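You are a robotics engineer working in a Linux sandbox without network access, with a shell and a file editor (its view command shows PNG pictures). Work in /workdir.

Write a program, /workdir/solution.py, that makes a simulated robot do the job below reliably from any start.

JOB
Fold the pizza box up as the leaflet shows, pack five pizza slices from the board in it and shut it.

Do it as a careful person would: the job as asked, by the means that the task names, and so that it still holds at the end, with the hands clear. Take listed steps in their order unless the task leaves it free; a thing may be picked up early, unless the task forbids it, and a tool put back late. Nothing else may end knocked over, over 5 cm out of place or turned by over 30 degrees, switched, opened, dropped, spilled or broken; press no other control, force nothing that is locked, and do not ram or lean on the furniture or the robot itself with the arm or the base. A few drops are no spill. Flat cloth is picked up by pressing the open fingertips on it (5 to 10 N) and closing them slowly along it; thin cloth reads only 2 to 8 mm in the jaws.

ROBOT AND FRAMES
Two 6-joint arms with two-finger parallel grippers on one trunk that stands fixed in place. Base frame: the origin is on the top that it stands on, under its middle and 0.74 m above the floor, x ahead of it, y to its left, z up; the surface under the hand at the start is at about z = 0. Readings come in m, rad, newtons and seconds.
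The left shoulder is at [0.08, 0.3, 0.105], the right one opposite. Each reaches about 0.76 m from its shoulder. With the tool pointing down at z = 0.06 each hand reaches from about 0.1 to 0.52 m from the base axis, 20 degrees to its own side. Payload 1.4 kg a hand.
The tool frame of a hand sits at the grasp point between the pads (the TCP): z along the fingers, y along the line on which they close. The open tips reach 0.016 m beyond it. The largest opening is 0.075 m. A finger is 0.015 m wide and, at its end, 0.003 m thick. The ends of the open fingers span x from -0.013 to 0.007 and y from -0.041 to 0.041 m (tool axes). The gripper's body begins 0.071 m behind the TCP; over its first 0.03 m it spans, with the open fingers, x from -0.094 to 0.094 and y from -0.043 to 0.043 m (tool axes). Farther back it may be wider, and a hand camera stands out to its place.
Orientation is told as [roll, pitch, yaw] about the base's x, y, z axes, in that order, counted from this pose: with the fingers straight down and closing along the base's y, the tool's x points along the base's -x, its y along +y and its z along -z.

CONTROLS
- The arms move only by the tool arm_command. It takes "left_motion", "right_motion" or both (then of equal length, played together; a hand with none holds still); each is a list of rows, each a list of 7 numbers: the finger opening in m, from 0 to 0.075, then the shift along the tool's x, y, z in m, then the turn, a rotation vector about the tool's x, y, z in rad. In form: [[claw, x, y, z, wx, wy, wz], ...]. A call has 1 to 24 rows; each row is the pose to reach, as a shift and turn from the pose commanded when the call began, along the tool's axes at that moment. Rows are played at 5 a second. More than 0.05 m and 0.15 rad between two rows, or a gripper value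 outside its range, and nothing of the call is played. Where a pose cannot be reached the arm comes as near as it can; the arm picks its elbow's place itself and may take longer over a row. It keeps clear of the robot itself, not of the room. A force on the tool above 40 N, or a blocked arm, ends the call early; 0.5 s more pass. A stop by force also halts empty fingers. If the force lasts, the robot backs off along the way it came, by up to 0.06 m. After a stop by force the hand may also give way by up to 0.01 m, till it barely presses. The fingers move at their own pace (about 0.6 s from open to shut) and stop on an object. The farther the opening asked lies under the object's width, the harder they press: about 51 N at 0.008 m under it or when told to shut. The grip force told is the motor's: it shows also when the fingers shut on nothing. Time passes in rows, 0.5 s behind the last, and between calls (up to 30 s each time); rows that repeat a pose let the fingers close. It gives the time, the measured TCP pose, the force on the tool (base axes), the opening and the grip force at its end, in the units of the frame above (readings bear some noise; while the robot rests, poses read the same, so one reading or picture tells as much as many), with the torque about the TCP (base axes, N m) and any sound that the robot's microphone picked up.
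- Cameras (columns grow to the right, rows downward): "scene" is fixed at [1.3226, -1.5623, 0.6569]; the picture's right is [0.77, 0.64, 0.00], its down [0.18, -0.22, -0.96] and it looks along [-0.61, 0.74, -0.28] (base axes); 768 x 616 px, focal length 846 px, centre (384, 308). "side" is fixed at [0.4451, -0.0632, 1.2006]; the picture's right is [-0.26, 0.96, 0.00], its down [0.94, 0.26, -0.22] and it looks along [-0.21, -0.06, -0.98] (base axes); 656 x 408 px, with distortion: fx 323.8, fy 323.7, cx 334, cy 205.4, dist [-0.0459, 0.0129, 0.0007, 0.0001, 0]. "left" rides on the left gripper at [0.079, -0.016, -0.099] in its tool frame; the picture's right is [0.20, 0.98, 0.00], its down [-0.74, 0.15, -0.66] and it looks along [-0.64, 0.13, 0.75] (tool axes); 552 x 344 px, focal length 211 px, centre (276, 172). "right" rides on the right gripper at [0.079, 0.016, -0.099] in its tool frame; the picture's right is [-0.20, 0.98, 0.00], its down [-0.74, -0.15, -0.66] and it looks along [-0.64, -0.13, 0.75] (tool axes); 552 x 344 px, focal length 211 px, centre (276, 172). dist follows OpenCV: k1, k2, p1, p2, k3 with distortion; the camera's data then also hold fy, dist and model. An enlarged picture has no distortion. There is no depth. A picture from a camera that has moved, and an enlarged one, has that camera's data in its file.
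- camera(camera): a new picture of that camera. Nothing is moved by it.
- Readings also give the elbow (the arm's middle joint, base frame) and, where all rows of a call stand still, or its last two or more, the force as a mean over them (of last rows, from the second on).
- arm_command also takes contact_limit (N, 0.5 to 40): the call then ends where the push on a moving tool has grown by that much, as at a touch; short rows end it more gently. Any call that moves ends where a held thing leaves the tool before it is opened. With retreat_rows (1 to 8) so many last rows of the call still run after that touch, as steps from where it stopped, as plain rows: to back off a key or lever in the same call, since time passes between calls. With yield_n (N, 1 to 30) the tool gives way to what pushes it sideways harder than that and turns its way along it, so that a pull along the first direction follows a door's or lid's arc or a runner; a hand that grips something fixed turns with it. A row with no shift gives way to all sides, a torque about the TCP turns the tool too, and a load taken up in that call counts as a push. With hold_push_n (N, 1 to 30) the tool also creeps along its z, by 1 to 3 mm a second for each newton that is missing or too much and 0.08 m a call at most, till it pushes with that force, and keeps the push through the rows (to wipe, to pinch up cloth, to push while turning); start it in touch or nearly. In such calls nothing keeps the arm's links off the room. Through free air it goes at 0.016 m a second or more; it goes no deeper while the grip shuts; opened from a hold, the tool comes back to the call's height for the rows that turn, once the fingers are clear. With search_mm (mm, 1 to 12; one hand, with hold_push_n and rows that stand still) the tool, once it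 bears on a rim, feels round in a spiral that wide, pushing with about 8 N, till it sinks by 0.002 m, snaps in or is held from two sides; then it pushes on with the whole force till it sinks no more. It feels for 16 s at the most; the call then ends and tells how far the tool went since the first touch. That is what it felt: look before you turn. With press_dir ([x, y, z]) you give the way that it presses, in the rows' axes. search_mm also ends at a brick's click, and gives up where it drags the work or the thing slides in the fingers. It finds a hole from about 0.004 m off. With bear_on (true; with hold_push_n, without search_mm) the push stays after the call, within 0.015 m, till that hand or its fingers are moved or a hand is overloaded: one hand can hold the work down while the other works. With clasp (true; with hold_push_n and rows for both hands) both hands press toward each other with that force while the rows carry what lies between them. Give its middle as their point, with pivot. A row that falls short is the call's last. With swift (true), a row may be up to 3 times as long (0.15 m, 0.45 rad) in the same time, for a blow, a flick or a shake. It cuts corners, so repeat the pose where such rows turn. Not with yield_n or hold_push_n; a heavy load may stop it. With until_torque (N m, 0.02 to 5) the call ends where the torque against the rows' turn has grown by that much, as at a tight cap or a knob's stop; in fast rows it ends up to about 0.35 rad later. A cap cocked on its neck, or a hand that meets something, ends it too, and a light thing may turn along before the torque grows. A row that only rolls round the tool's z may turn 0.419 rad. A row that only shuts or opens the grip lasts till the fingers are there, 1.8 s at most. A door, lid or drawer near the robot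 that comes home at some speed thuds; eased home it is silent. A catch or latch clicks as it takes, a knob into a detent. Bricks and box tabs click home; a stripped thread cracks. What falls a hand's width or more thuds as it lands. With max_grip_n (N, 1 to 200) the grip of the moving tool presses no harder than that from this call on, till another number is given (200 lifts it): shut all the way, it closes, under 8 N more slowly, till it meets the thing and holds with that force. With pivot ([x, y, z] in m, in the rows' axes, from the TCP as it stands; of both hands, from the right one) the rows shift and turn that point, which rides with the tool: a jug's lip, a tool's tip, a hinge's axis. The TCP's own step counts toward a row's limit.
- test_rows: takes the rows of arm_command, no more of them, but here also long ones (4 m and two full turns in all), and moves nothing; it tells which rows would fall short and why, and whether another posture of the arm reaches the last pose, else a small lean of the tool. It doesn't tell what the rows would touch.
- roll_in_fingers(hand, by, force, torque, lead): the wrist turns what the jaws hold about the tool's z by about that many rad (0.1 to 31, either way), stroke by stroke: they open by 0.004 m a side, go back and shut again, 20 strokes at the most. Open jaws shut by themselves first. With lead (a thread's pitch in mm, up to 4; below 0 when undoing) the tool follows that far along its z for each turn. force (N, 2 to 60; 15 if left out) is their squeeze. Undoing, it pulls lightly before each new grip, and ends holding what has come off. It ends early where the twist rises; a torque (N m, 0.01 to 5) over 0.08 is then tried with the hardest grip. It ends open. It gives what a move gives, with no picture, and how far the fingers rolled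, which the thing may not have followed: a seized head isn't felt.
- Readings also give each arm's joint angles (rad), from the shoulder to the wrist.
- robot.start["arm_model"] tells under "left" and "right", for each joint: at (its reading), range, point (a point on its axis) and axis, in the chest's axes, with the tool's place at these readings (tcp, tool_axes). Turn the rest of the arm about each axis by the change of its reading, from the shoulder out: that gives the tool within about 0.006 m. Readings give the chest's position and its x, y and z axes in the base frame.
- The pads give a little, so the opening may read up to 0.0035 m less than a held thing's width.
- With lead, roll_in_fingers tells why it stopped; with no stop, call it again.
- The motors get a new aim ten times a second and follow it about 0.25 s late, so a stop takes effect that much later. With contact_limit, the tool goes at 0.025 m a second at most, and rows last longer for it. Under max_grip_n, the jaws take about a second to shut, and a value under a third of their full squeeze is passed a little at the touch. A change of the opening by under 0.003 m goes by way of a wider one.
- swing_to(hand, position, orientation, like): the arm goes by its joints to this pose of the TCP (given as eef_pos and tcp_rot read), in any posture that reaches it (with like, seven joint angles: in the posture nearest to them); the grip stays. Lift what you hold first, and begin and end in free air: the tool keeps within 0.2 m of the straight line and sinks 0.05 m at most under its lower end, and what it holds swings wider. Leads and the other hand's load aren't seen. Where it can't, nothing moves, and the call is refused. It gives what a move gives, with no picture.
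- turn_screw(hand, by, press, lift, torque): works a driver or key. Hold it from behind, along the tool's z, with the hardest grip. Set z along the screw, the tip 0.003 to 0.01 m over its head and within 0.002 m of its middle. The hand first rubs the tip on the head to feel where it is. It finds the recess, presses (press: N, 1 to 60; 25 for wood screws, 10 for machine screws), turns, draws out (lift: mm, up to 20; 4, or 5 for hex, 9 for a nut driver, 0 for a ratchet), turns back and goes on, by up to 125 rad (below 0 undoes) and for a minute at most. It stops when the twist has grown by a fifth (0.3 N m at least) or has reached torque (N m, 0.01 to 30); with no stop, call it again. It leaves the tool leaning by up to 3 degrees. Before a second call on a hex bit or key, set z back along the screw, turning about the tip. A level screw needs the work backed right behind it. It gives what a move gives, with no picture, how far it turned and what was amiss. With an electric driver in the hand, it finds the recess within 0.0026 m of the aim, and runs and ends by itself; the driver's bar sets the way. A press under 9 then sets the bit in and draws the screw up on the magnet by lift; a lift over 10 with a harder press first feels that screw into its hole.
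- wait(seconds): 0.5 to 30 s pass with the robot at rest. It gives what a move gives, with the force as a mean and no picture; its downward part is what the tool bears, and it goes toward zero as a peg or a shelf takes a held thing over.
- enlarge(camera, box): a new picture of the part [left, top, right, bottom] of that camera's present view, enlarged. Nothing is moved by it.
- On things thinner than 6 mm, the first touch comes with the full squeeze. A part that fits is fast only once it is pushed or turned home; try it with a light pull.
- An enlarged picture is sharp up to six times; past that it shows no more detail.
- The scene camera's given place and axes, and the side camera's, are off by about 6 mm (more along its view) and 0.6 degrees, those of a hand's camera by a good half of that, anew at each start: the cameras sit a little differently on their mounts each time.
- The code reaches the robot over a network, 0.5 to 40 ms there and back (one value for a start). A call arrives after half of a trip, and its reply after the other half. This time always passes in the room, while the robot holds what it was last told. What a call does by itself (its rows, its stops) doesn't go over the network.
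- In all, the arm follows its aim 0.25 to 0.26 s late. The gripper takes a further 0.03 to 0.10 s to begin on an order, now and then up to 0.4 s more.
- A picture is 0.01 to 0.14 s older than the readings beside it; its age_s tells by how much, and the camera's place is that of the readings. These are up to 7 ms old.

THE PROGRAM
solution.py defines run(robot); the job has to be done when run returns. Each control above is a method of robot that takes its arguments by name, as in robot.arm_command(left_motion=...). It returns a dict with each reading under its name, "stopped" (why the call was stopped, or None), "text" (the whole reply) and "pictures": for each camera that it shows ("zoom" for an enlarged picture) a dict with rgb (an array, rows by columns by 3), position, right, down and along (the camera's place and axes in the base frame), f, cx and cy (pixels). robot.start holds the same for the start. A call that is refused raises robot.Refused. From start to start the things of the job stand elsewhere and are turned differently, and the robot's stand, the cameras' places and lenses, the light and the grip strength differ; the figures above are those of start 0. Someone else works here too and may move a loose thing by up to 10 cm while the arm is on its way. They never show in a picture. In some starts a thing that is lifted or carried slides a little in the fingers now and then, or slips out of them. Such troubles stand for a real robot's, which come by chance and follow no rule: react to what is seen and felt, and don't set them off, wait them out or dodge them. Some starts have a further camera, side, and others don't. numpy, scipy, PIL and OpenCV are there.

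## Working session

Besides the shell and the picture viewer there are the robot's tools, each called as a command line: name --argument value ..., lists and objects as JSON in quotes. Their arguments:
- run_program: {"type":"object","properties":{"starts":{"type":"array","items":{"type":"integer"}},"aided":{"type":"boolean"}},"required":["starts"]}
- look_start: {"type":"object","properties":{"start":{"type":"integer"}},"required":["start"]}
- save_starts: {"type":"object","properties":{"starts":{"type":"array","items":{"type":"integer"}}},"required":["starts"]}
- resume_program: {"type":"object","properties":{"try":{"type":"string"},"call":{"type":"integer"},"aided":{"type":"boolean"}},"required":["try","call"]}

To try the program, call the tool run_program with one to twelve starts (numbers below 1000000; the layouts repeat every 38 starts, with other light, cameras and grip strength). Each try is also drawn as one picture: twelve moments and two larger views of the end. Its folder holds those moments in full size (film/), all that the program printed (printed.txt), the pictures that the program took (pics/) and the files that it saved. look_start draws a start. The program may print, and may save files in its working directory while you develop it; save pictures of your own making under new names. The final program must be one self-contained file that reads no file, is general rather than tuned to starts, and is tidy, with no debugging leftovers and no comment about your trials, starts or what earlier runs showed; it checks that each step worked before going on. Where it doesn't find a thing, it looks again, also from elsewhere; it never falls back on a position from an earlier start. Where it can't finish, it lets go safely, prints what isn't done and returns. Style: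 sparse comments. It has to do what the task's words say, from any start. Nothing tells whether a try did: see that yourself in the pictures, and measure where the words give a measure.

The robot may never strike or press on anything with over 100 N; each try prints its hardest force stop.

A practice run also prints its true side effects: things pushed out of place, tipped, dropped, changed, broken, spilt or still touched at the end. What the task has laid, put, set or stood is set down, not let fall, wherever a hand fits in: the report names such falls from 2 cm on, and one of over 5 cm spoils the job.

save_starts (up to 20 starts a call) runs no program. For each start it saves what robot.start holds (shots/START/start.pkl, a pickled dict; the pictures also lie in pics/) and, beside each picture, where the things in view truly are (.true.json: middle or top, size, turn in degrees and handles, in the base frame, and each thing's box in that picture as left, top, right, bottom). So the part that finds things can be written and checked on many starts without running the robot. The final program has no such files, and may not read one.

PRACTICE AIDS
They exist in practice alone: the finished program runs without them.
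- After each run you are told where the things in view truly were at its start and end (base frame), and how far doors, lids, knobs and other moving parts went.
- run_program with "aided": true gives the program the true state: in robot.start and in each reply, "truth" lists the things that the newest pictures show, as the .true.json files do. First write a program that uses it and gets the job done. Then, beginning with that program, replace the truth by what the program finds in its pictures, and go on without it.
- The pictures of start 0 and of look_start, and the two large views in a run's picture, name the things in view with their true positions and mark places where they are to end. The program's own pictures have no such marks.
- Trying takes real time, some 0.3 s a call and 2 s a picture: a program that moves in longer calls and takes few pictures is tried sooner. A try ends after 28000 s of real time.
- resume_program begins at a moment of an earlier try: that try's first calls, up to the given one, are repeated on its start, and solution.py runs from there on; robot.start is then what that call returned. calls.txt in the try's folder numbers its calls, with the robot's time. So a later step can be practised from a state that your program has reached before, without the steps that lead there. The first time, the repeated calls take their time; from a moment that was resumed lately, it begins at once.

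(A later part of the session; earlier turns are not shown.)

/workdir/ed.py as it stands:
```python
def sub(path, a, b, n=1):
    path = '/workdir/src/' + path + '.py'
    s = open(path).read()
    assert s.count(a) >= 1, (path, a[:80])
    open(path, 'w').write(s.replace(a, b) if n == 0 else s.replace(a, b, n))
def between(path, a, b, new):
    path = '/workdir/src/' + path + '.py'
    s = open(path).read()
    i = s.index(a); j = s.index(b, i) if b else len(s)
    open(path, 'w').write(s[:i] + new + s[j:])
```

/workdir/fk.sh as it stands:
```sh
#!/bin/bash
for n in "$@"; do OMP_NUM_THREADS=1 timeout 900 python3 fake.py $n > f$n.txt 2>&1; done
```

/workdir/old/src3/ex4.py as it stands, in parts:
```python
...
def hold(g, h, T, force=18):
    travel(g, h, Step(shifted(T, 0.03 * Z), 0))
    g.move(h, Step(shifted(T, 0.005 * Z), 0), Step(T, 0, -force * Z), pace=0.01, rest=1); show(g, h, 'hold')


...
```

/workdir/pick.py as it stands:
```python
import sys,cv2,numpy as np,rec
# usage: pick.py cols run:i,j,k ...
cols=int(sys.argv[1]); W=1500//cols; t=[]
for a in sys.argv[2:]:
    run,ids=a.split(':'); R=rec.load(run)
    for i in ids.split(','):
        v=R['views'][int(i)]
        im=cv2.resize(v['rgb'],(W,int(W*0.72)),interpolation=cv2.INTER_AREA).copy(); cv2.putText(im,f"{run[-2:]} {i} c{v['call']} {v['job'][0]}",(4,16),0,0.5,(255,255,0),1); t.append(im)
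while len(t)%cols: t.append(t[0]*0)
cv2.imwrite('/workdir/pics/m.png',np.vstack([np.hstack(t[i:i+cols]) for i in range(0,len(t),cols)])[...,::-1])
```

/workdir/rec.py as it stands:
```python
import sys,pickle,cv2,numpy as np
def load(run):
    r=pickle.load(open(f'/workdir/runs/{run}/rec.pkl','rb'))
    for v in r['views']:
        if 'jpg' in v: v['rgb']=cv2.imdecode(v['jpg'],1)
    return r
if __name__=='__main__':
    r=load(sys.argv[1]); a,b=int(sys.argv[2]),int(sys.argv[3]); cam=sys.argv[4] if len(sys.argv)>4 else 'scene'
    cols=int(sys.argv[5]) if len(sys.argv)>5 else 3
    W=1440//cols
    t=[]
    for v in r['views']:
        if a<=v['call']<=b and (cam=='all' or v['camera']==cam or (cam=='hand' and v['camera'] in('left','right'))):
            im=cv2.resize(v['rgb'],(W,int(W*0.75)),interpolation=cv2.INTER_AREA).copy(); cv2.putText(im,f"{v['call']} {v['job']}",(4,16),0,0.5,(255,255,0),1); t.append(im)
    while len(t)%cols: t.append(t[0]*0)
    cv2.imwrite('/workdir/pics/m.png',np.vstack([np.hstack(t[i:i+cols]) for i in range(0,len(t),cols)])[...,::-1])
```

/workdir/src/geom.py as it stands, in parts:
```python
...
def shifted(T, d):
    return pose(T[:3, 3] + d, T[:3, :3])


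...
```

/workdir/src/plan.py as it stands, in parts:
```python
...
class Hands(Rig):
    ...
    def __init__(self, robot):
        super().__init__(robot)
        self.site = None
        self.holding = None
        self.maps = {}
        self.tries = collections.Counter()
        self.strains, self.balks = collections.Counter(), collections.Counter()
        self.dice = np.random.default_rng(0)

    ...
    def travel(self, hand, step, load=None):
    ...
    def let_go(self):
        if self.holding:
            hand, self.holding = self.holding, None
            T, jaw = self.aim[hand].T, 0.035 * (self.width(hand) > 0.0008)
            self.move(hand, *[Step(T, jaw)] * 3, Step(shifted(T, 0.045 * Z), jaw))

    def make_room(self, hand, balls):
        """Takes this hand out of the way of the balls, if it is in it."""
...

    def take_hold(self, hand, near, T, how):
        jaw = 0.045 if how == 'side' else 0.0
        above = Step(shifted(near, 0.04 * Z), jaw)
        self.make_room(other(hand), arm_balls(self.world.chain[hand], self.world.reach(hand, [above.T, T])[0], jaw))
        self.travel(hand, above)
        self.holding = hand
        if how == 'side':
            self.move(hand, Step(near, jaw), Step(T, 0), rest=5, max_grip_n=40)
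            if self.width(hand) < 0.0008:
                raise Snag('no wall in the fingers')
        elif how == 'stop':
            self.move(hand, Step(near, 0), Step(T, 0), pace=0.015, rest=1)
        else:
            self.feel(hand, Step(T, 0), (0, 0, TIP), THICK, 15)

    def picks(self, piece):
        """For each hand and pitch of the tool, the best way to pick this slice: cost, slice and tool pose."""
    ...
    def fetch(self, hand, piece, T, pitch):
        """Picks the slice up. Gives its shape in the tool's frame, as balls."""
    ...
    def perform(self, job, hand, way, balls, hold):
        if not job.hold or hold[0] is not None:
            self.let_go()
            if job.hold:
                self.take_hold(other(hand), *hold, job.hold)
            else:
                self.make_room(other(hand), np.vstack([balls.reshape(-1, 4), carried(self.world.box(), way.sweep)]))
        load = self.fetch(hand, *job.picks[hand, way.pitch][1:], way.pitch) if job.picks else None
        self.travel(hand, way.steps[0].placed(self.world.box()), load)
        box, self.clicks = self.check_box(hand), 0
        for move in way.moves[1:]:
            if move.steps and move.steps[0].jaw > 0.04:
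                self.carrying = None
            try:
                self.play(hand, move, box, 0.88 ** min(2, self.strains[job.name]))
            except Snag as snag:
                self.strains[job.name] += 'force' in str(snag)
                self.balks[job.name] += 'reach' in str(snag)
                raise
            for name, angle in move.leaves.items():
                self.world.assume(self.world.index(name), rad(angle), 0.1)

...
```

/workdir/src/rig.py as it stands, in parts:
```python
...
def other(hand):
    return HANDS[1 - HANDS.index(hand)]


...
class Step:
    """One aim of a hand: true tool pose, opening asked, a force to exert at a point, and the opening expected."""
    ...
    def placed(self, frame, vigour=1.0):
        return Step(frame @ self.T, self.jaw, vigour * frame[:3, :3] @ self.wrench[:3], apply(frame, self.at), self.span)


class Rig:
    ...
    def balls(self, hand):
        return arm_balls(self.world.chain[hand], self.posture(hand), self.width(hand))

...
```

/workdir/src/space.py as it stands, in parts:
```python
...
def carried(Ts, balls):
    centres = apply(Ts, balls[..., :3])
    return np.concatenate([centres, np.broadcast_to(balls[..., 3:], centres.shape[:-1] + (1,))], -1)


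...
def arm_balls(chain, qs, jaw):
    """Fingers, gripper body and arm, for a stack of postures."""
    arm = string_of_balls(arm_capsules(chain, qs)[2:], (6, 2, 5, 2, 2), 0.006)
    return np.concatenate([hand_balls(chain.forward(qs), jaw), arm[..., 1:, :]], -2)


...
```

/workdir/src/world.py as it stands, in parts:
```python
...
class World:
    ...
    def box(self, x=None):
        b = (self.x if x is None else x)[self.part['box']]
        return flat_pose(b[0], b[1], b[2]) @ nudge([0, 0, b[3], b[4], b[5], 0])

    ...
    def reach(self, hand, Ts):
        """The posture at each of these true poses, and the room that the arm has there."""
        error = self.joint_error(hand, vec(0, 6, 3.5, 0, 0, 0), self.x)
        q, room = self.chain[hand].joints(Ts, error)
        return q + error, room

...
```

```bash
cd /workdir && cat > /tmp/e.py <<'EOF'
from ed import *
sub('plan', '''    def take_hold(self, hand, near, T, how):
        jaw = 0.045 if how == 'side' else 0.0
        above = Step(shifted(near, 0.04 * Z), jaw)
        self.make_room(other(hand), arm_balls(self.world.chain[hand], self.world.reach(hand, [above.T, T])[0], jaw))
''', '''    def take_hold(self, hand, near, T, how, first=True):
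        jaw = 0.045 if how == 'side' else 0.0
        above = Step(shifted(near, 0.04 * Z), jaw)
        if first:
            self.make_room(other(hand), arm_balls(self.world.chain[hand], self.world.reach(hand, [above.T, T])[0], jaw))
''')
between('plan', "        if not job.hold or hold[0] is not None:\n", "        box, self.clicks = self.check_box", '''        start, late = way.steps[0].placed(self.world.box()), job.hold and hold[0] is not None and self.jams[job.name] % 2
        if not job.hold or hold[0] is not None:
            self.let_go()
            if job.hold and not late:
                self.take_hold(other(hand), *hold, job.hold)
            else:
                self.make_room(other(hand), np.vstack([balls.reshape(-1, 4), carried(self.world.box(), way.sweep)]))
        load = self.fetch(hand, *job.picks[hand, way.pitch][1:], way.pitch) if job.picks else None
        self.jams[job.name] += 1
        self.travel(hand, start, load)
        if late:
            self.take_hold(other(hand), *hold, job.hold, False)
        self.jams[job.name] -= 1
''')
sub('plan', "self.strains, self.balks = collections.Counter(), collections.Counter()", "self.strains, self.balks, self.jams = (collections.Counter() for _ in range(3))")
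EOF
python3 /tmp/e.py && (nohup ./fk.sh 2 8 9 12 13 15 19 10 18 > /dev/null 2>&1 &) ; python3 - <<'EOF'
import rec,collections
R=rec.load('045_start41')
print(collections.Counter((v['job'][0] if v['job'] else None,v['camera']) for v in R['views']))
print(R['views'][20]['truth']['slices'][:1], R['views'][20]['truth']['board'])
EOF
python3 pick.py 4 045_start41:0,1,2,3,4,5,6,7,8,9,10,11
```

```text
Counter({('shut', 'scene'): 20, ('pry', 'left'): 16, ('pry', 'scene'): 13, ('lock', 'scene'): 10, ('pry', 'right'): 8, ('press', 'left'): 6, ('drag', 'left'): 6, ('drag', 'scene'): 6, ('crack', 'left'): 6, ('press', 'scene'): 5, ('pack1', 'left'): 5, ('calibrate', 'left'): 4, ('crack', 'scene'): 4, ('tuck', 'left'): 4, ('press', 'right'): 4, ('flatten', 'right'): 4, ('pack4', 'scene'): 4, ('shut', 'right'): 4, ('survey', 'side'): 3, ('survey', 'left'): 3, ('survey', 'right'): 3, ('calibrate', 'right'): 3, ('pack0', 'left'): 3, ('pack1', 'scene'): 3, ('pack2', 'left'): 3, ('pack3', 'left'): 3, ('pack4', 'left'): 3, ('survey', 'scene'): 2, ('crack', 'right'): 2, ('tuck', 'scene'): 2, ('raise', 'left'): 2, ('raise', 'scene'): 2, ('lock', 'left'): 2, ('flatten', 'scene'): 2, ('raise', 'right'): 2, ('pack1', 'side'): 2, ('drag', 'side'): 1, ('raise', 'side'): 1, ('pack0', 'scene'): 1, ('pack0', 'side'): 1, ('pack2', 'scene'): 1, ('pack2', 'side'): 1, ('pack3', 'scene'): 1, ('pack3', 'side'): 1, ('pack4', 'side'): 1})
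[{'name': 'pizza slice', 'centre': [0.424, 0.3, 0.022], 'size': [0.042, 0.105, 0.02], 'yaw': 54.0, 'tilt': 0, 'foot_top_z': [0.012, 0.032]}] {'name': 'board', 'centre': [0.512, 0.303, 0.006], 'size': [0.235, 0.3, 0.012], 'yaw': 58.0, 'tilt': 0, 'foot_top_z': [0.0, 0.012]}
```

View /workdir/pics/m.png

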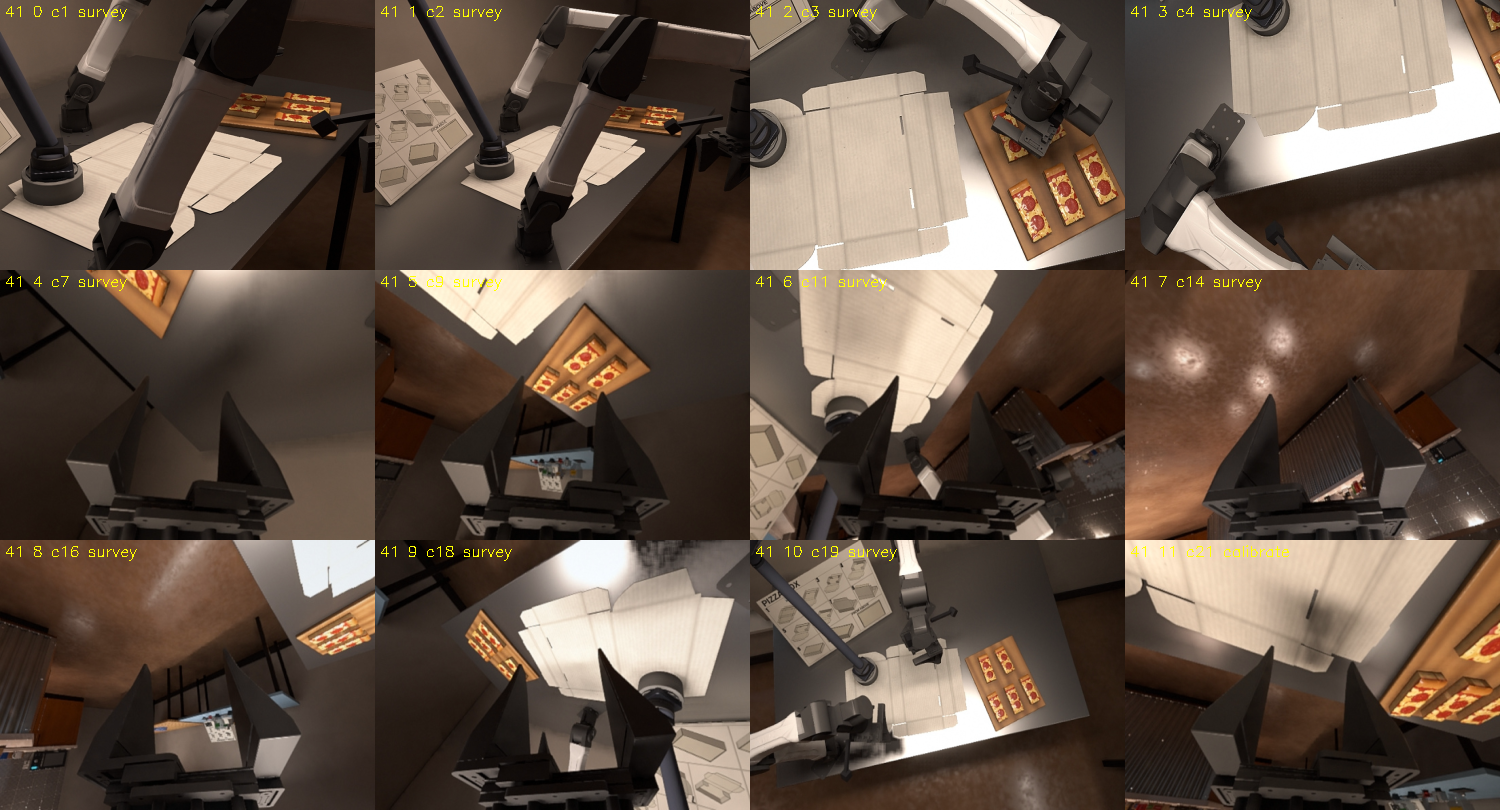

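```bash
cd /workdir; for n in 2 8 9 12 13 15 19 10 18; do echo -n "$n: "; tail -n1 f$n.txt; done; ps aux | grep fake.py | head; wc -l src/*.py; ls
```

```text
2: #r 331 -309 93 cpu 32.8
8: SNAG no place for the box [('lock', 'front')]
9: SNAG no place for the box [('lock', 'front')]
12: SNAG no place for the box [('lock', 'front')]
13: SNAG no place for the box [('lock', 'front')]
15: SNAG no place for the box [('lock', 'front')]
19: SNAG no place for the box [('lock', 'front')]
10: SNAG no place for the box [('pack3', 'slice')]
18: SNAG no place for the box [('pack1', 'slice')]
agent     6848  0.0  0.0   7696  3180 ?        S    03:33   0:00 timeout 900 python3 fake.py 2
agent     6883  0.0  0.0   4320  2644 ?        S    03:34   0:00 grep fake.py
    31 src/body.py
    82 src/card.py
    10 src/dbg.py
   272 src/dev.py
    19 src/e17.py
    28 src/e18.py
    11 src/e19.py
    30 src/e20.py
    63 src/e21.py
    85 src/geom.py
   100 src/jobs.py
    96 src/kin.py
   368 src/ops.py
    52 src/packer.py
   428 src/plan.py
   156 src/rig.py
    47 src/sight.py
    35 src/site.py
   105 src/space.py
   324 src/world.py
  2342 total
__pycache__
base.py
brief.py
build.sh
ed.py
f0.txt
f1.txt
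f10.txt
f11.txt
f12.txt
f13.txt
f14.txt
f15.txt
f16.txt
f17.txt
f18.txt
f19.txt
f2.txt
f3.txt
f4.txt
f5.txt
f6.txt
f7.txt
f8.txt
f9.txt
fail0.pkl
fail10.pkl
fail12.pkl
fail13.pkl
fail15.pkl
fail17.pkl
fail18.pkl
fail19.pkl
fail2.pkl
fail3.pkl
fail4.pkl
fail8.pkl
fail9.pkl
fake.py
fk.sh
fs.sh
last.sh
log.txt
mont.py
old
pick.py
pics
plot.py
rec.py
runs
seg.sh
shots
solution.py
src
start0
t_a.py
t_arms.py
t_body.py
t_calls.py
t_err.py
t_fit0.py
t_fit1.py
t_fs.py
t_fs2.py
t_fs3.py
t_grip.py
t_k.py
t_kin.py
t_lid.py
t_lk.py
t_lock.py
t_map.py
t_map2.py
t_meet.py
t_path.py
t_pinch.py
t_plate.py
t_pry.py
t_rect.py
t_sh.py
t_state.py
t_stop.py
t_tab.py
t_tab2.py
t_tab3.py
t_top.py
tables.pkl
```

```bash
cd /workdir; cat src/geom.py src/card.py src/world.py
```

```text
import collections
import contextlib
import functools
import itertools
import math
import re

import cv2
import numpy as np
from scipy import linalg, ndimage, optimize, sparse, spatial
from scipy.sparse import csgraph
from scipy.spatial.transform import Rotation

X, Y, Z = np.eye(3)
DOWN = np.diag([-1.0, 1.0, -1.0])
rad, deg = math.radians, math.degrees


def vec(*a):
    return np.array(a, float)


def unit(v):
    return v / np.linalg.norm(v)


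def turn(axis, angle):
    return Rotation.from_rotvec(np.asarray(axis, float) * angle).as_matrix()


def rotvec(R):
    return Rotation.from_matrix(R).as_rotvec()


def pose(p=(0, 0, 0), R=None):
    T = np.eye(4)
    T[:3, 3] = p
    if R is not None:
        T[:3, :3] = R
    return T


def inv(T):
    return pose(-T[:3, :3].T @ T[:3, 3], T[:3, :3].T)


def apply(T, p):
    p = np.asarray(p, float)
    return p @ np.swapaxes(T[..., :3, :3], -1, -2) + (T[..., :3, 3] if p.ndim == 1 else T[..., None, :3, 3])


def about(point, axis, angle):
    R = turn(axis, angle)
    return pose(point - R @ point, R)


def shifted(T, d):
    return pose(T[:3, 3] + d, T[:3, :3])


def blend(A, B, s):
    w = rotvec(B[:3, :3] @ A[:3, :3].T)
    return pose(A[:3, 3] + s * (B[:3, 3] - A[:3, 3]), turn(w, s) @ A[:3, :3])


def gap(A, B):
    return np.linalg.norm(A[:3, 3] - B[:3, 3]), np.linalg.norm(rotvec(B[:3, :3] @ A[:3, :3].T))


def wrap(a):
    return (a + math.pi) % (2 * math.pi) - math.pi


def flat_pose(x, y, yaw):
    return pose((x, y, 0), turn(Z, yaw))


def yaw_of(T):
    return math.atan2(T[1, 0], T[0, 0])


def axes(z, y):
    z = unit(np.asarray(z, float))
    y = unit(y - (y @ z) * z)
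    return np.column_stack([np.cross(y, z), y, z])


# The blank in its own frame, in mm: x runs from the lid to the front wall, y across, z up.
THICK = 0.003


def _mirror(half):
    return half + [(x, -y) for x, y in reversed(half)]


def _panels():
    rows = [
        ('base', None, (0, 0), Z, _mirror([(-79, 126.5), (79, 126.5)])),
        ('front', 'base', (79, 0), -Y, _mirror([(79, 127.9), (128.1, 127.9)])),
        ('rim', 'front', (128.1, 0), -Y, _mirror([(128.1, 123.7), (134.8, 123.7)])),
        ('inner', 'rim', (134.8, 0), -Y, _mirror([(134.8, 123.7), (181.8, 120.5), (181.8, 87.3), (184.9, 85.3),
                                                  (184.9, 54.7), (181.8, 52.7)])),
        ('back', 'base', (-79, 0), Y, _mirror([(-128.2, 126.7), (-79, 126.7)])),
        ('lid', 'back', (-128.2, 0), Y, _mirror([(-276.2, 122.5), (-128.2, 122.5)])),
        ('flap', 'lid', (-276.2, 0), Y, _mirror([(-317.5, 104.5), (-276.2, 116.5)])),
    ]
    for s, t in ((1, '+'), (-1, '-')):
        for name, parent, (x, y), axis, outline in [
            ('side', 'base', (0, 126.5), s * X, [(-76.4, 126.5), (-76.4, 175.7), (76.4, 175.7), (76.4, 126.5)]),
            ('ear', 'side' + t, (75.8, 0), -Y, [(75.8, 130.6), (75.8, 173.9), (115.4, 173.9), (135.5, 163.9), (135.5, 130.6)]),
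            ('heel', 'side' + t, (-75.8, 0), Y, [(-132.2, 130.6), (-132.2, 163.9), (-112.4, 173.9), (-75.8, 173.9), (-75.8, 130.6)]),
            ('wing', 'lid', (0, 122.2), s * X, [(-269.5, 122.2), (-260, 163.3), (-180, 163.3), (-162.3, 154.6), (-145.8, 141.7),
                                                (-136, 130.5), (-134.3, 122.2)]),
        ]:
            rows.append((name + t, parent, (x, s * y), axis, [(a, s * b) for a, b in outline][::s]))
    return {name: dict(parent=parent, point=vec(x / 1000, y / 1000, THICK / 2), axis=axis, outline=np.array(outline) / 1000)
            for name, parent, (x, y), axis, outline in rows}


PANELS = _panels()
NAMES = list(PANELS)
FOLDS = NAMES[1:]
SLOTS = [np.array([(70, 51.8 * s), (74.8, 51.8 * s), (74.8, 88.6 * s), (70, 88.6 * s)])[::s] / 1000 for s in (1, -1)]


def panel_frames(folds):
    """Where each panel's flat coordinates lie in the box frame, for these fold angles (rad)."""
    out = {'base': np.eye(4)}
    for name in FOLDS:
        p = PANELS[name]
        out[name] = out[p['parent']] @ about(p['point'], p['axis'], folds.get(name, 0.0))
    return out


def inside(outline, xy):
    a, b = outline, np.roll(outline, -1, 0)
    x, y = xy[:, :1], xy[:, 1:2]
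    rise = np.where(b[:, 1] == a[:, 1], 1e-12, b[:, 1] - a[:, 1])
    cross = ((a[:, 1] > y) != (b[:, 1] > y)) & (x < a[:, 0] + (y - a[:, 1]) * (b[:, 0] - a[:, 0]) / rise)
    return cross.sum(1) % 2 == 1


def _edge_marks(step=0.005):
    """Points along all cuts and creases: panel, place, outward normal, and the fold that a crease belongs to."""
    marks = []
    for i, (name, p) in enumerate(PANELS.items()):
        others = [n for n in FOLDS if n == name or PANELS[n]['parent'] == name]
        for outline in [p['outline']] + (SLOTS if name == 'base' else []):
            for a, b in zip(outline, np.roll(outline, -1, 0)):
                length = np.linalg.norm(b - a)
                normal = vec(a[1] - b[1], b[0] - a[0]) / length
                n = round(length / step)
                for k in range(n):
                    m = a + (b - a) * (k + 0.5) / n
                    fold = -1
                    for o in others:
                        q = PANELS[o]
                        near = abs(np.cross(q['axis'], vec(*m, 0) - q['point'])[2]) < 0.001
                        partner = PANELS[q['parent'] if o == name else o]['outline']
                        if near and inside(partner, (m + 0.0015 * normal)[None])[0]:
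                            fold = FOLDS.index(o)
                    marks.append((i, *m, *normal, fold))
    marks = np.array(marks)
    return marks[:, 0].astype(int), marks[:, 1:3], marks[:, 3:5], marks[:, 5].astype(int)


MARK_PANEL, MARK_XY, MARK_NORMAL, MARK_FOLD = _edge_marks()


def nudge(x):
    return pose(x[:3], turn(x[3:6], 1.0))


def read_pose(reply, hand):
    return pose(reply[hand + '_eef_pos'], Rotation.from_euler('xyz', reply[hand + '_tcp_rot']).as_matrix() @ DOWN)


def read_joints(reply, hand):
    return np.array(reply[hand + '_joint angles'])[[0, 1, 3, 4, 5, 6]]


def weight_torques(chain, q):
    F = chain.frames(q)
    p = [apply(T, a) for T, a in zip(F, chain.point)]
    tool = F[-1] @ chain.home
    loads = [(1, 1.3, (p[1] + p[2]) / 2), (2, 0.9, (p[2] + p[3]) / 2), (3, 0.45, p[4]),
             (4, 0.4, apply(tool, (-0.044, 0, -0.16))), (5, 0.6, apply(tool, (-0.035, 0, -0.085)))]
    tau = np.zeros(6)
    for j in range(1, 6):
        arm = sum(m * (c - p[j]) for link, m, c in loads if link >= j)
        a = F[j][:3, :3] @ chain.axis[j]
        tau[j] = 9.81 * (arm[0] * a[1] - arm[1] * a[0])
    return tau


class View:
    """One picture, with the robot's readings at that time."""

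    def __init__(self, camera, picture, reply):
        self.camera, self.reply = camera, reply
        self.rgb = picture['rgb']
        self.f, self.centre = picture['f'], vec(picture['cx'], picture['cy']) - 0.5
        if 'dist' in picture:
            K = np.array([[self.f, 0, self.centre[0]], [0, picture.get('fy', self.f), self.centre[1]], [0, 0, 1]])
            K2 = K.copy()
            K2[1, 1] = self.f
            self.rgb = cv2.undistort(self.rgb, K, np.array(picture['dist'], float), None, K2)
        u, _, vt = np.linalg.svd(np.column_stack([picture['right'], picture['down'], picture['along']]))
        self.told = pose(picture['position'], u @ vt)
        self.log = np.log(self.rgb.astype(np.float32) + 12)
        self.gray = self.log.mean(2)
        self.size = vec(*self.gray.shape[::-1])
        self.slip = np.zeros(6)
        self.hidden = None

    def project(self, eye, points):
        q = (points - eye[:3, 3]) @ eye[:3, :3]
        return q[..., :2] / np.maximum(q[..., 2:], 1e-3) * self.f + self.centre, q[..., 2]

    def within(self, uv, margin=0):
        return ((uv > margin) & (uv < self.size - 1 - margin)).all(-1)

    def sample(self, image, uv, outside=np.nan):
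        uv = np.clip(uv, -1e4, 1e4).astype(np.float32)
        return cv2.remap(image, uv[..., 0], uv[..., 1], cv2.INTER_LINEAR, borderValue=(outside,) * 4)


class World:
    """A running estimate of the box's place and folds, and of the errors of the arms and cameras."""

    ARM = [0.005] * 3 + [0.015] * 3 + [0.015] * 3 + [0.05] * 3 + [0.002, 0.003, 0.006, 0.004] + [0.004] * 2
    LENS = [0.003] * 3 + [0.005] * 3
    FIXED = [0.01] * 3 + [0.012] * 3
    SLIP = vec(0.0005, 0.0005, 0.0005, 0.002, 0.002, 0.002)

    def __init__(self, start):
        self.chain = {h: Chain(start, h) for h in HANDS}
        parts = {'box': [0.0] * 6, 'folds': [0.0] * len(FOLDS), 'scene': self.FIXED, 'side': self.FIXED}
        for h in HANDS:
            parts[h + ' arm'], parts[h] = self.ARM, self.LENS
        ends = np.cumsum([len(p) for p in parts.values()])
        self.part = {k: np.arange(e - len(p), e) for (k, p), e in zip(parts.items(), ends)}
        self.x = np.zeros(ends[-1])
        self.P = np.diag(np.concatenate(list(parts.values())) ** 2)

    def box(self, x=None):
        b = (self.x if x is None else x)[self.part['box']]
        return flat_pose(b[0], b[1], b[2]) @ nudge([0, 0, b[3], b[4], b[5], 0])

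    def folds(self, x=None):
        return dict(zip(FOLDS, (self.x if x is None else x)[self.part['folds']]))

    def fold(self, name):
        return self.x[self.index(name)]

    def index(self, name):
        return self.part['folds'][FOLDS.index(name)]

    def assume(self, i, value, spread):
        self.x[i] = value
        self.P[i, :] = self.P[:, i] = 0
        self.P[i, i] = np.square(spread)

    def put_box(self, T, shift=0.01, twist=0.03):
        self.assume(self.part['box'], [T[0, 3], T[1, 3], yaw_of(T), 0, 0, 0], [shift, shift, twist, 0, 0, 0])

    def loosen(self, shift, twist):
        i = self.part['box'][:3]
        self.P[i, i] += np.square([shift, shift, twist])

    def joint_error(self, hand, tau, x):
        e = x[self.part[hand + ' arm']]
        d = e[6:12].copy()
        d[1:5] += e[12:16] * (tau[1:5] - (6, 3.5, 0, 0))
        d[3:5] += e[16:18] * np.tanh(tau[3:5] / 0.05)
        return d

    def tool(self, hand, reply, x=None, tau=None):
        """Where the tool truly is at these readings."""
        x = self.x if x is None else x
        chain, q = self.chain[hand], read_joints(reply, hand)
        tau = weight_torques(chain, q) if tau is None else tau
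        true = nudge(x[self.part[hand + ' arm']]) @ chain.forward(q + self.joint_error(hand, tau, x))
        return true @ inv(chain.forward(q)) @ read_pose(reply, hand)

    def felt(self, hand, reply, spot, height, spread):
        """Takes in that this spot of the tool bears on something of known height."""
        z = apply(self.tool(hand, reply), spot)[2]
        J = np.zeros(len(self.x))
        for i in self.part[hand + ' arm']:
            x = self.x.copy()
            x[i] += 1e-5
            J[i] = (apply(self.tool(hand, reply, x), spot)[2] - z) / 1e-5
        gain = self.P @ J / (J @ self.P @ J + spread ** 2)
        self.x = self.x + gain * (height - z)
        self.P = self.P - np.outer(gain, J @ self.P)

    def motor_joints(self, hand, Ts):
        """The joint readings at which the tool truly is at these poses."""
        chain = self.chain[hand]
        q = chain.joints(inv(nudge(self.x[self.part[hand + ' arm']])) @ np.asarray(Ts))[0]
        return np.array([a - self.joint_error(hand, weight_torques(chain, a), self.x) for a in q])

    def reach(self, hand, Ts):
        """The posture at each of these true poses, and the room that the arm has there."""
        error = self.joint_error(hand, vec(0, 6, 3.5, 0, 0, 0), self.x)
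        q, room = self.chain[hand].joints(Ts, error)
        return q + error, room

    def eye(self, view, x=None, slip=None):
        x = self.x if x is None else x
        slip = view.slip if slip is None else slip
        error = nudge(x[self.part[view.camera]])
        if view.camera not in HANDS:
            return view.told @ error @ nudge(slip * 0.2)
        mount = inv(read_pose(view.reply, view.camera)) @ view.told
        return self.tool(view.camera, view.reply, x) @ nudge(slip) @ mount @ error

    def robot_mask(self, view):
        if view.hidden is None:
            view.hidden = self.draw_robot(view)
        return view.hidden

    def draw_robot(self, view):
        eye = self.eye(view)
        hulls = [capsule_hull(*c) for c in POST]
        for h in HANDS:
            tool = self.tool(h, view.reply)
            pieces = finger_pieces(view.reply[h + '_width']) + [RAIL]
            capsules = arm_capsules(self.chain[h], read_joints(view.reply, h))
            if h == view.camera:
                capsules = capsules[:3]
            else:
                pieces += [MOTOR, MOUNT]
            hulls += [apply(tool, p) for p in pieces] + [capsule_hull(*c) for c in capsules]
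        mask = np.zeros(view.gray.shape, np.uint8)
        for points in hulls:
            depth = (points - eye[:3, 3]) @ eye[:3, 2] - 0.02
            front, behind = np.nonzero(depth > 0)[0], np.nonzero(depth <= 0)[0]
            if not len(front):
                continue
            cuts = [points[i] + (points[j] - points[i]) * depth[i] / (depth[i] - depth[j]) for i in front for j in behind]
            uv = view.project(eye, np.array(list(points[front]) + cuts))[0]
            cv2.fillConvexPoly(mask, cv2.convexHull(np.clip(uv, -2e4, 2e4).astype(np.int32)), 1)
        return cv2.dilate(mask, np.ones((7, 7), np.uint8)).astype(np.float32)

    def frames(self, x=None):
        box = self.box(x)
        return np.array([box @ T for T in panel_frames(self.folds(x)).values()])

    def marks(self, view, x=None):
        """The edge points that this view should show."""
        x = self.x if x is None else x
        eye, frames = self.eye(view, x), self.frames(x)
        local = np.einsum('pji,pj->pi', frames[:, :3, :3], eye[:3, 3] - frames[:, :3, 3])
        seen_from = local[MARK_PANEL]
        upper = seen_from[:, 2] > THICK / 2
        place = np.column_stack([MARK_XY, np.where(upper, THICK, 0.0)])
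        ray = seen_from - place
        length = np.linalg.norm(ray, axis=1)
        R = frames[MARK_PANEL, :3, :3]
        points = np.einsum('nij,nj->ni', R, place) + frames[MARK_PANEL, :3, 3]
        angle = np.abs(x[self.part['folds']])[MARK_FOLD]
        crease = MARK_FOLD >= 0
        ridge = crease & (angle < 0.2)
        keep = ~crease | (ridge & upper & (MARK_PANEL == MARK_FOLD + 1)) | (crease & ~upper & (angle > 0.9))
        keep &= np.abs(ray[:, 2]) > 0.1 * length
        uv, depth = view.project(eye, points)
        keep &= (depth > 0.03) & view.within(uv, -20)
        index = np.nonzero(keep)[0]
        clear = np.ones(len(index), bool)
        for i, name in enumerate(NAMES):
            p = (points[index] - frames[i, :3, 3]) @ frames[i, :3, :3]
            a, b = p[:, 2] - THICK / 2, local[i, 2] - THICK / 2
            through = np.nonzero((a * b < 0) & (MARK_PANEL[index] != i))[0]
            s = (a[through] / (a[through] - b))[:, None]
            clear[through[inside(PANELS[name]['outline'], p[through, :2] * (1 - s) + local[i, :2] * s)]] = False
        index = index[clear]
        out = np.einsum('nij,nj->ni', R[index, :, :2], MARK_NORMAL[index])
        along = view.project(eye, points[index] + 0.001 * np.cross(R[index, :, 2], out))[0] - uv[index]
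        across = view.project(eye, points[index] + 0.001 * out)[0] - uv[index]
        scale = np.linalg.norm(along, axis=1) + 1e-9
        normal = along[:, ::-1] * (1, -1) / scale[:, None]
        width = (across * normal).sum(1)
        band = (ray[index, :2] * MARK_NORMAL[index]).sum(1) / length[index] * THICK * view.f / depth[index]
        return dict(index=index, place=place[index], uv=uv[index], normal=normal * np.sign(width)[:, None], width=np.abs(width),
                    weight=np.minimum(1, scale), ridge=ridge[index], cut=~crease[index], band=band)

    def evidence(self, view, m, reach):
        """How much each place across each mark looks like that edge, in half pixels; and where it can't be seen."""
        pad = 24
        steps = np.arange(-2 * reach - pad, 2 * reach + pad + 1) / 2
        line = m['uv'][:, None] + m['normal'][:, None] * steps[:, None]
        along = m['normal'][:, None, ::-1] * (1, -1)
        profile = np.mean([view.sample(view.gray, line + k * along) for k in (-2, 0, 2)], 0)
        blind = ndimage.maximum_filter1d(np.isnan(profile) | (view.sample(self.robot_mask(view), line, 1) > 0), 7)
        profile = np.nan_to_num(profile, nan=4.0)
        slope = 2 * ndimage.gaussian_filter1d(profile, 1.5, order=1)
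        rising = np.where(m['cut'] & (m['band'] > 1), 0.0, np.where(m['cut'], 0.6, 0.8))[:, None]
        strength = np.maximum(np.tanh(-slope / 0.09), rising * np.tanh(slope / 0.09)) ** 2
        peak = np.abs(slope)
        for sigma, rows in ((2.5, m['width'] < 0.9), (4.5, (m['width'] >= 0.9) & (m['width'] < 1.6)), (7.0, m['width'] >= 1.6)):
            rows = rows & m['ridge']
            dip = ndimage.gaussian_filter1d(profile[rows] - profile[rows].mean(1, keepdims=True), sigma, order=2) * sigma ** 2
            even = np.abs(ndimage.gaussian_filter1d(profile[rows], sigma, order=1) * sigma) < 0.04
            strength[rows] = 0.5 * np.tanh(np.maximum(dip, 0) / 0.02) ** 2 * (dip < 0.07) * even
            peak[rows] = dip
        strength *= (peak >= np.roll(peak, 1, 1)) & (peak > np.roll(peak, -1, 1)) & ~blind
        return strength[:, pad:-pad], blind[:, pad:-pad]

    def slopes(self, view, m):
        """How far each mark moves across its edge per unit of each unknown, and of the view's own slip."""
        def pixels(frames, eye):
            T = frames[MARK_PANEL[m['index']]]
            points = np.einsum('nij,nj->ni', T[:, :3, :3], m['place']) + T[:, :3, 3]
            return (view.project(eye, points)[0] * m['normal']).sum(1)

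        frames, eye = self.frames(), self.eye(view)
        now = pixels(frames, eye)
        J = np.zeros((len(now), len(self.x) + 6))
        shape = np.r_[self.part['box'], self.part['folds']]
        for i in np.r_[shape, self.part[view.camera], self.part.get(view.camera + ' arm', [])].astype(int):
            if self.P[i, i] > 0:
                x = self.x.copy()
                x[i] += 1e-5
                J[:, i] = ((pixels(self.frames(x), eye) if i in shape else pixels(frames, self.eye(view, x))) - now) / 1e-5
        for i, d in enumerate(np.eye(6)):
            J[:, len(self.x) + i] = (pixels(frames, self.eye(view, slip=view.slip + 1e-5 * d)) - now) / 1e-5
        return J

    def fit(self, views):
        """Moves the estimate to where the pictures show the card's edges. Gives the share of them found."""
        n, x0 = len(self.x), self.x.copy()
        value, basis = np.linalg.eigh(self.P)
        root = linalg.block_diag((basis * np.sqrt(np.maximum(value, 0)))[:, value > 1e-14], *[np.diag(self.SLIP)] * len(views))
        z = np.zeros(root.shape[1])
        rng = np.random.default_rng(0)
        for stage, most in enumerate((70, 12, 5)):
            sets = [(k, v, m) for k, v in enumerate(views) for m in [self.marks(v)] if len(m['index']) > 5]
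            if not sets:
                self.x = x0
                return 0.0
            rows = []
            for k, v, m in sets:
                J = self.slopes(v, m)
                rows.append(J[:, :n] @ root[:n] + J[:, n:] @ root[n + 6 * k:n + 6 * k + 6])
            A = np.vstack(rows)
            spread = np.percentile(np.linalg.norm(A, axis=1), 90)
            reach = int(np.clip(3 * spread, 5, most))
            strength, blind = (np.vstack(a) for a in zip(*[self.evidence(v, m, reach) for _, v, m in sets]))
            weight = np.concatenate([m['weight'] for _, _, m in sets])
            u, s, vt = np.linalg.svd(A, full_matrices=False)
            vt = vt[s > 0.05]
            tries = 1 if stage == 2 else int(np.clip(2 * reach, 8, 120))
            start = rng.normal(size=(tries, len(vt))) * min(0.9, reach / spread / 3)
            start[0] = 0
            step, H, found, at = self.climb(A @ vt.T, strength, weight, reach, vt @ z, start)
            z = z + vt.T @ step
            self.x = x0 + root[:n] @ z
            for k, v in enumerate(views):
                v.slip = root[n + 6 * k:n + 6 * k + 6] @ z
        weight = weight * ~blind[np.arange(len(at)), at] * np.concatenate([m['cut'] for _, _, m in sets])
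        share = (weight * found).sum() / (weight.sum() + 5)
        if share < 0.3:
            self.x = x0
            for v in views:
                v.slip = np.zeros(6)
        else:
            gain = root[:n] @ vt.T
            self.P = self.P - gain @ (np.eye(len(H)) - np.linalg.inv(H)) @ gain.T
        return share

    @staticmethod
    def climb(A, strength, weight, reach, z, steps):
        places = np.arange(-2 * reach, 2 * reach + 1) / 2
        rows = np.arange(len(A))
        for blur in np.geomspace(max(1.2, reach / 5), 0.9 if reach < 8 else 1.5, 4):
            kernel = np.exp(-0.5 * (np.arange(-int(6 * blur), int(6 * blur) + 1) / 2 / blur) ** 2)
            mass = ndimage.correlate1d(strength, kernel, mode='constant')
            moment = ndimage.correlate1d(strength * places, kernel, mode='constant')
            for _ in range(4):
                at = np.clip(np.round(2 * (steps @ A.T + reach)).astype(int), 0, len(places) - 1)
                a = mass[rows, at]
                pull = weight * a / (a + 0.15) * 0.25 / blur ** 2
                H = (A.T * pull[:, None].astype(np.float32)) @ A + np.eye(A.shape[1])
                steps = np.linalg.solve(H, ((pull * moment[rows, at] / (a + 1e-9)) @ A - z)[..., None])[..., 0]
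            score = 0.5 * (weight * np.minimum(a, 1)).sum(1) - 0.5 * ((z + steps) ** 2).sum(1)
            order = np.argsort(-score)[:max(3, len(steps) // 2)]
            steps = steps[order]
        best = order[0]
        return steps[0], H[best], np.minimum(a[best], 1), at[best]
```

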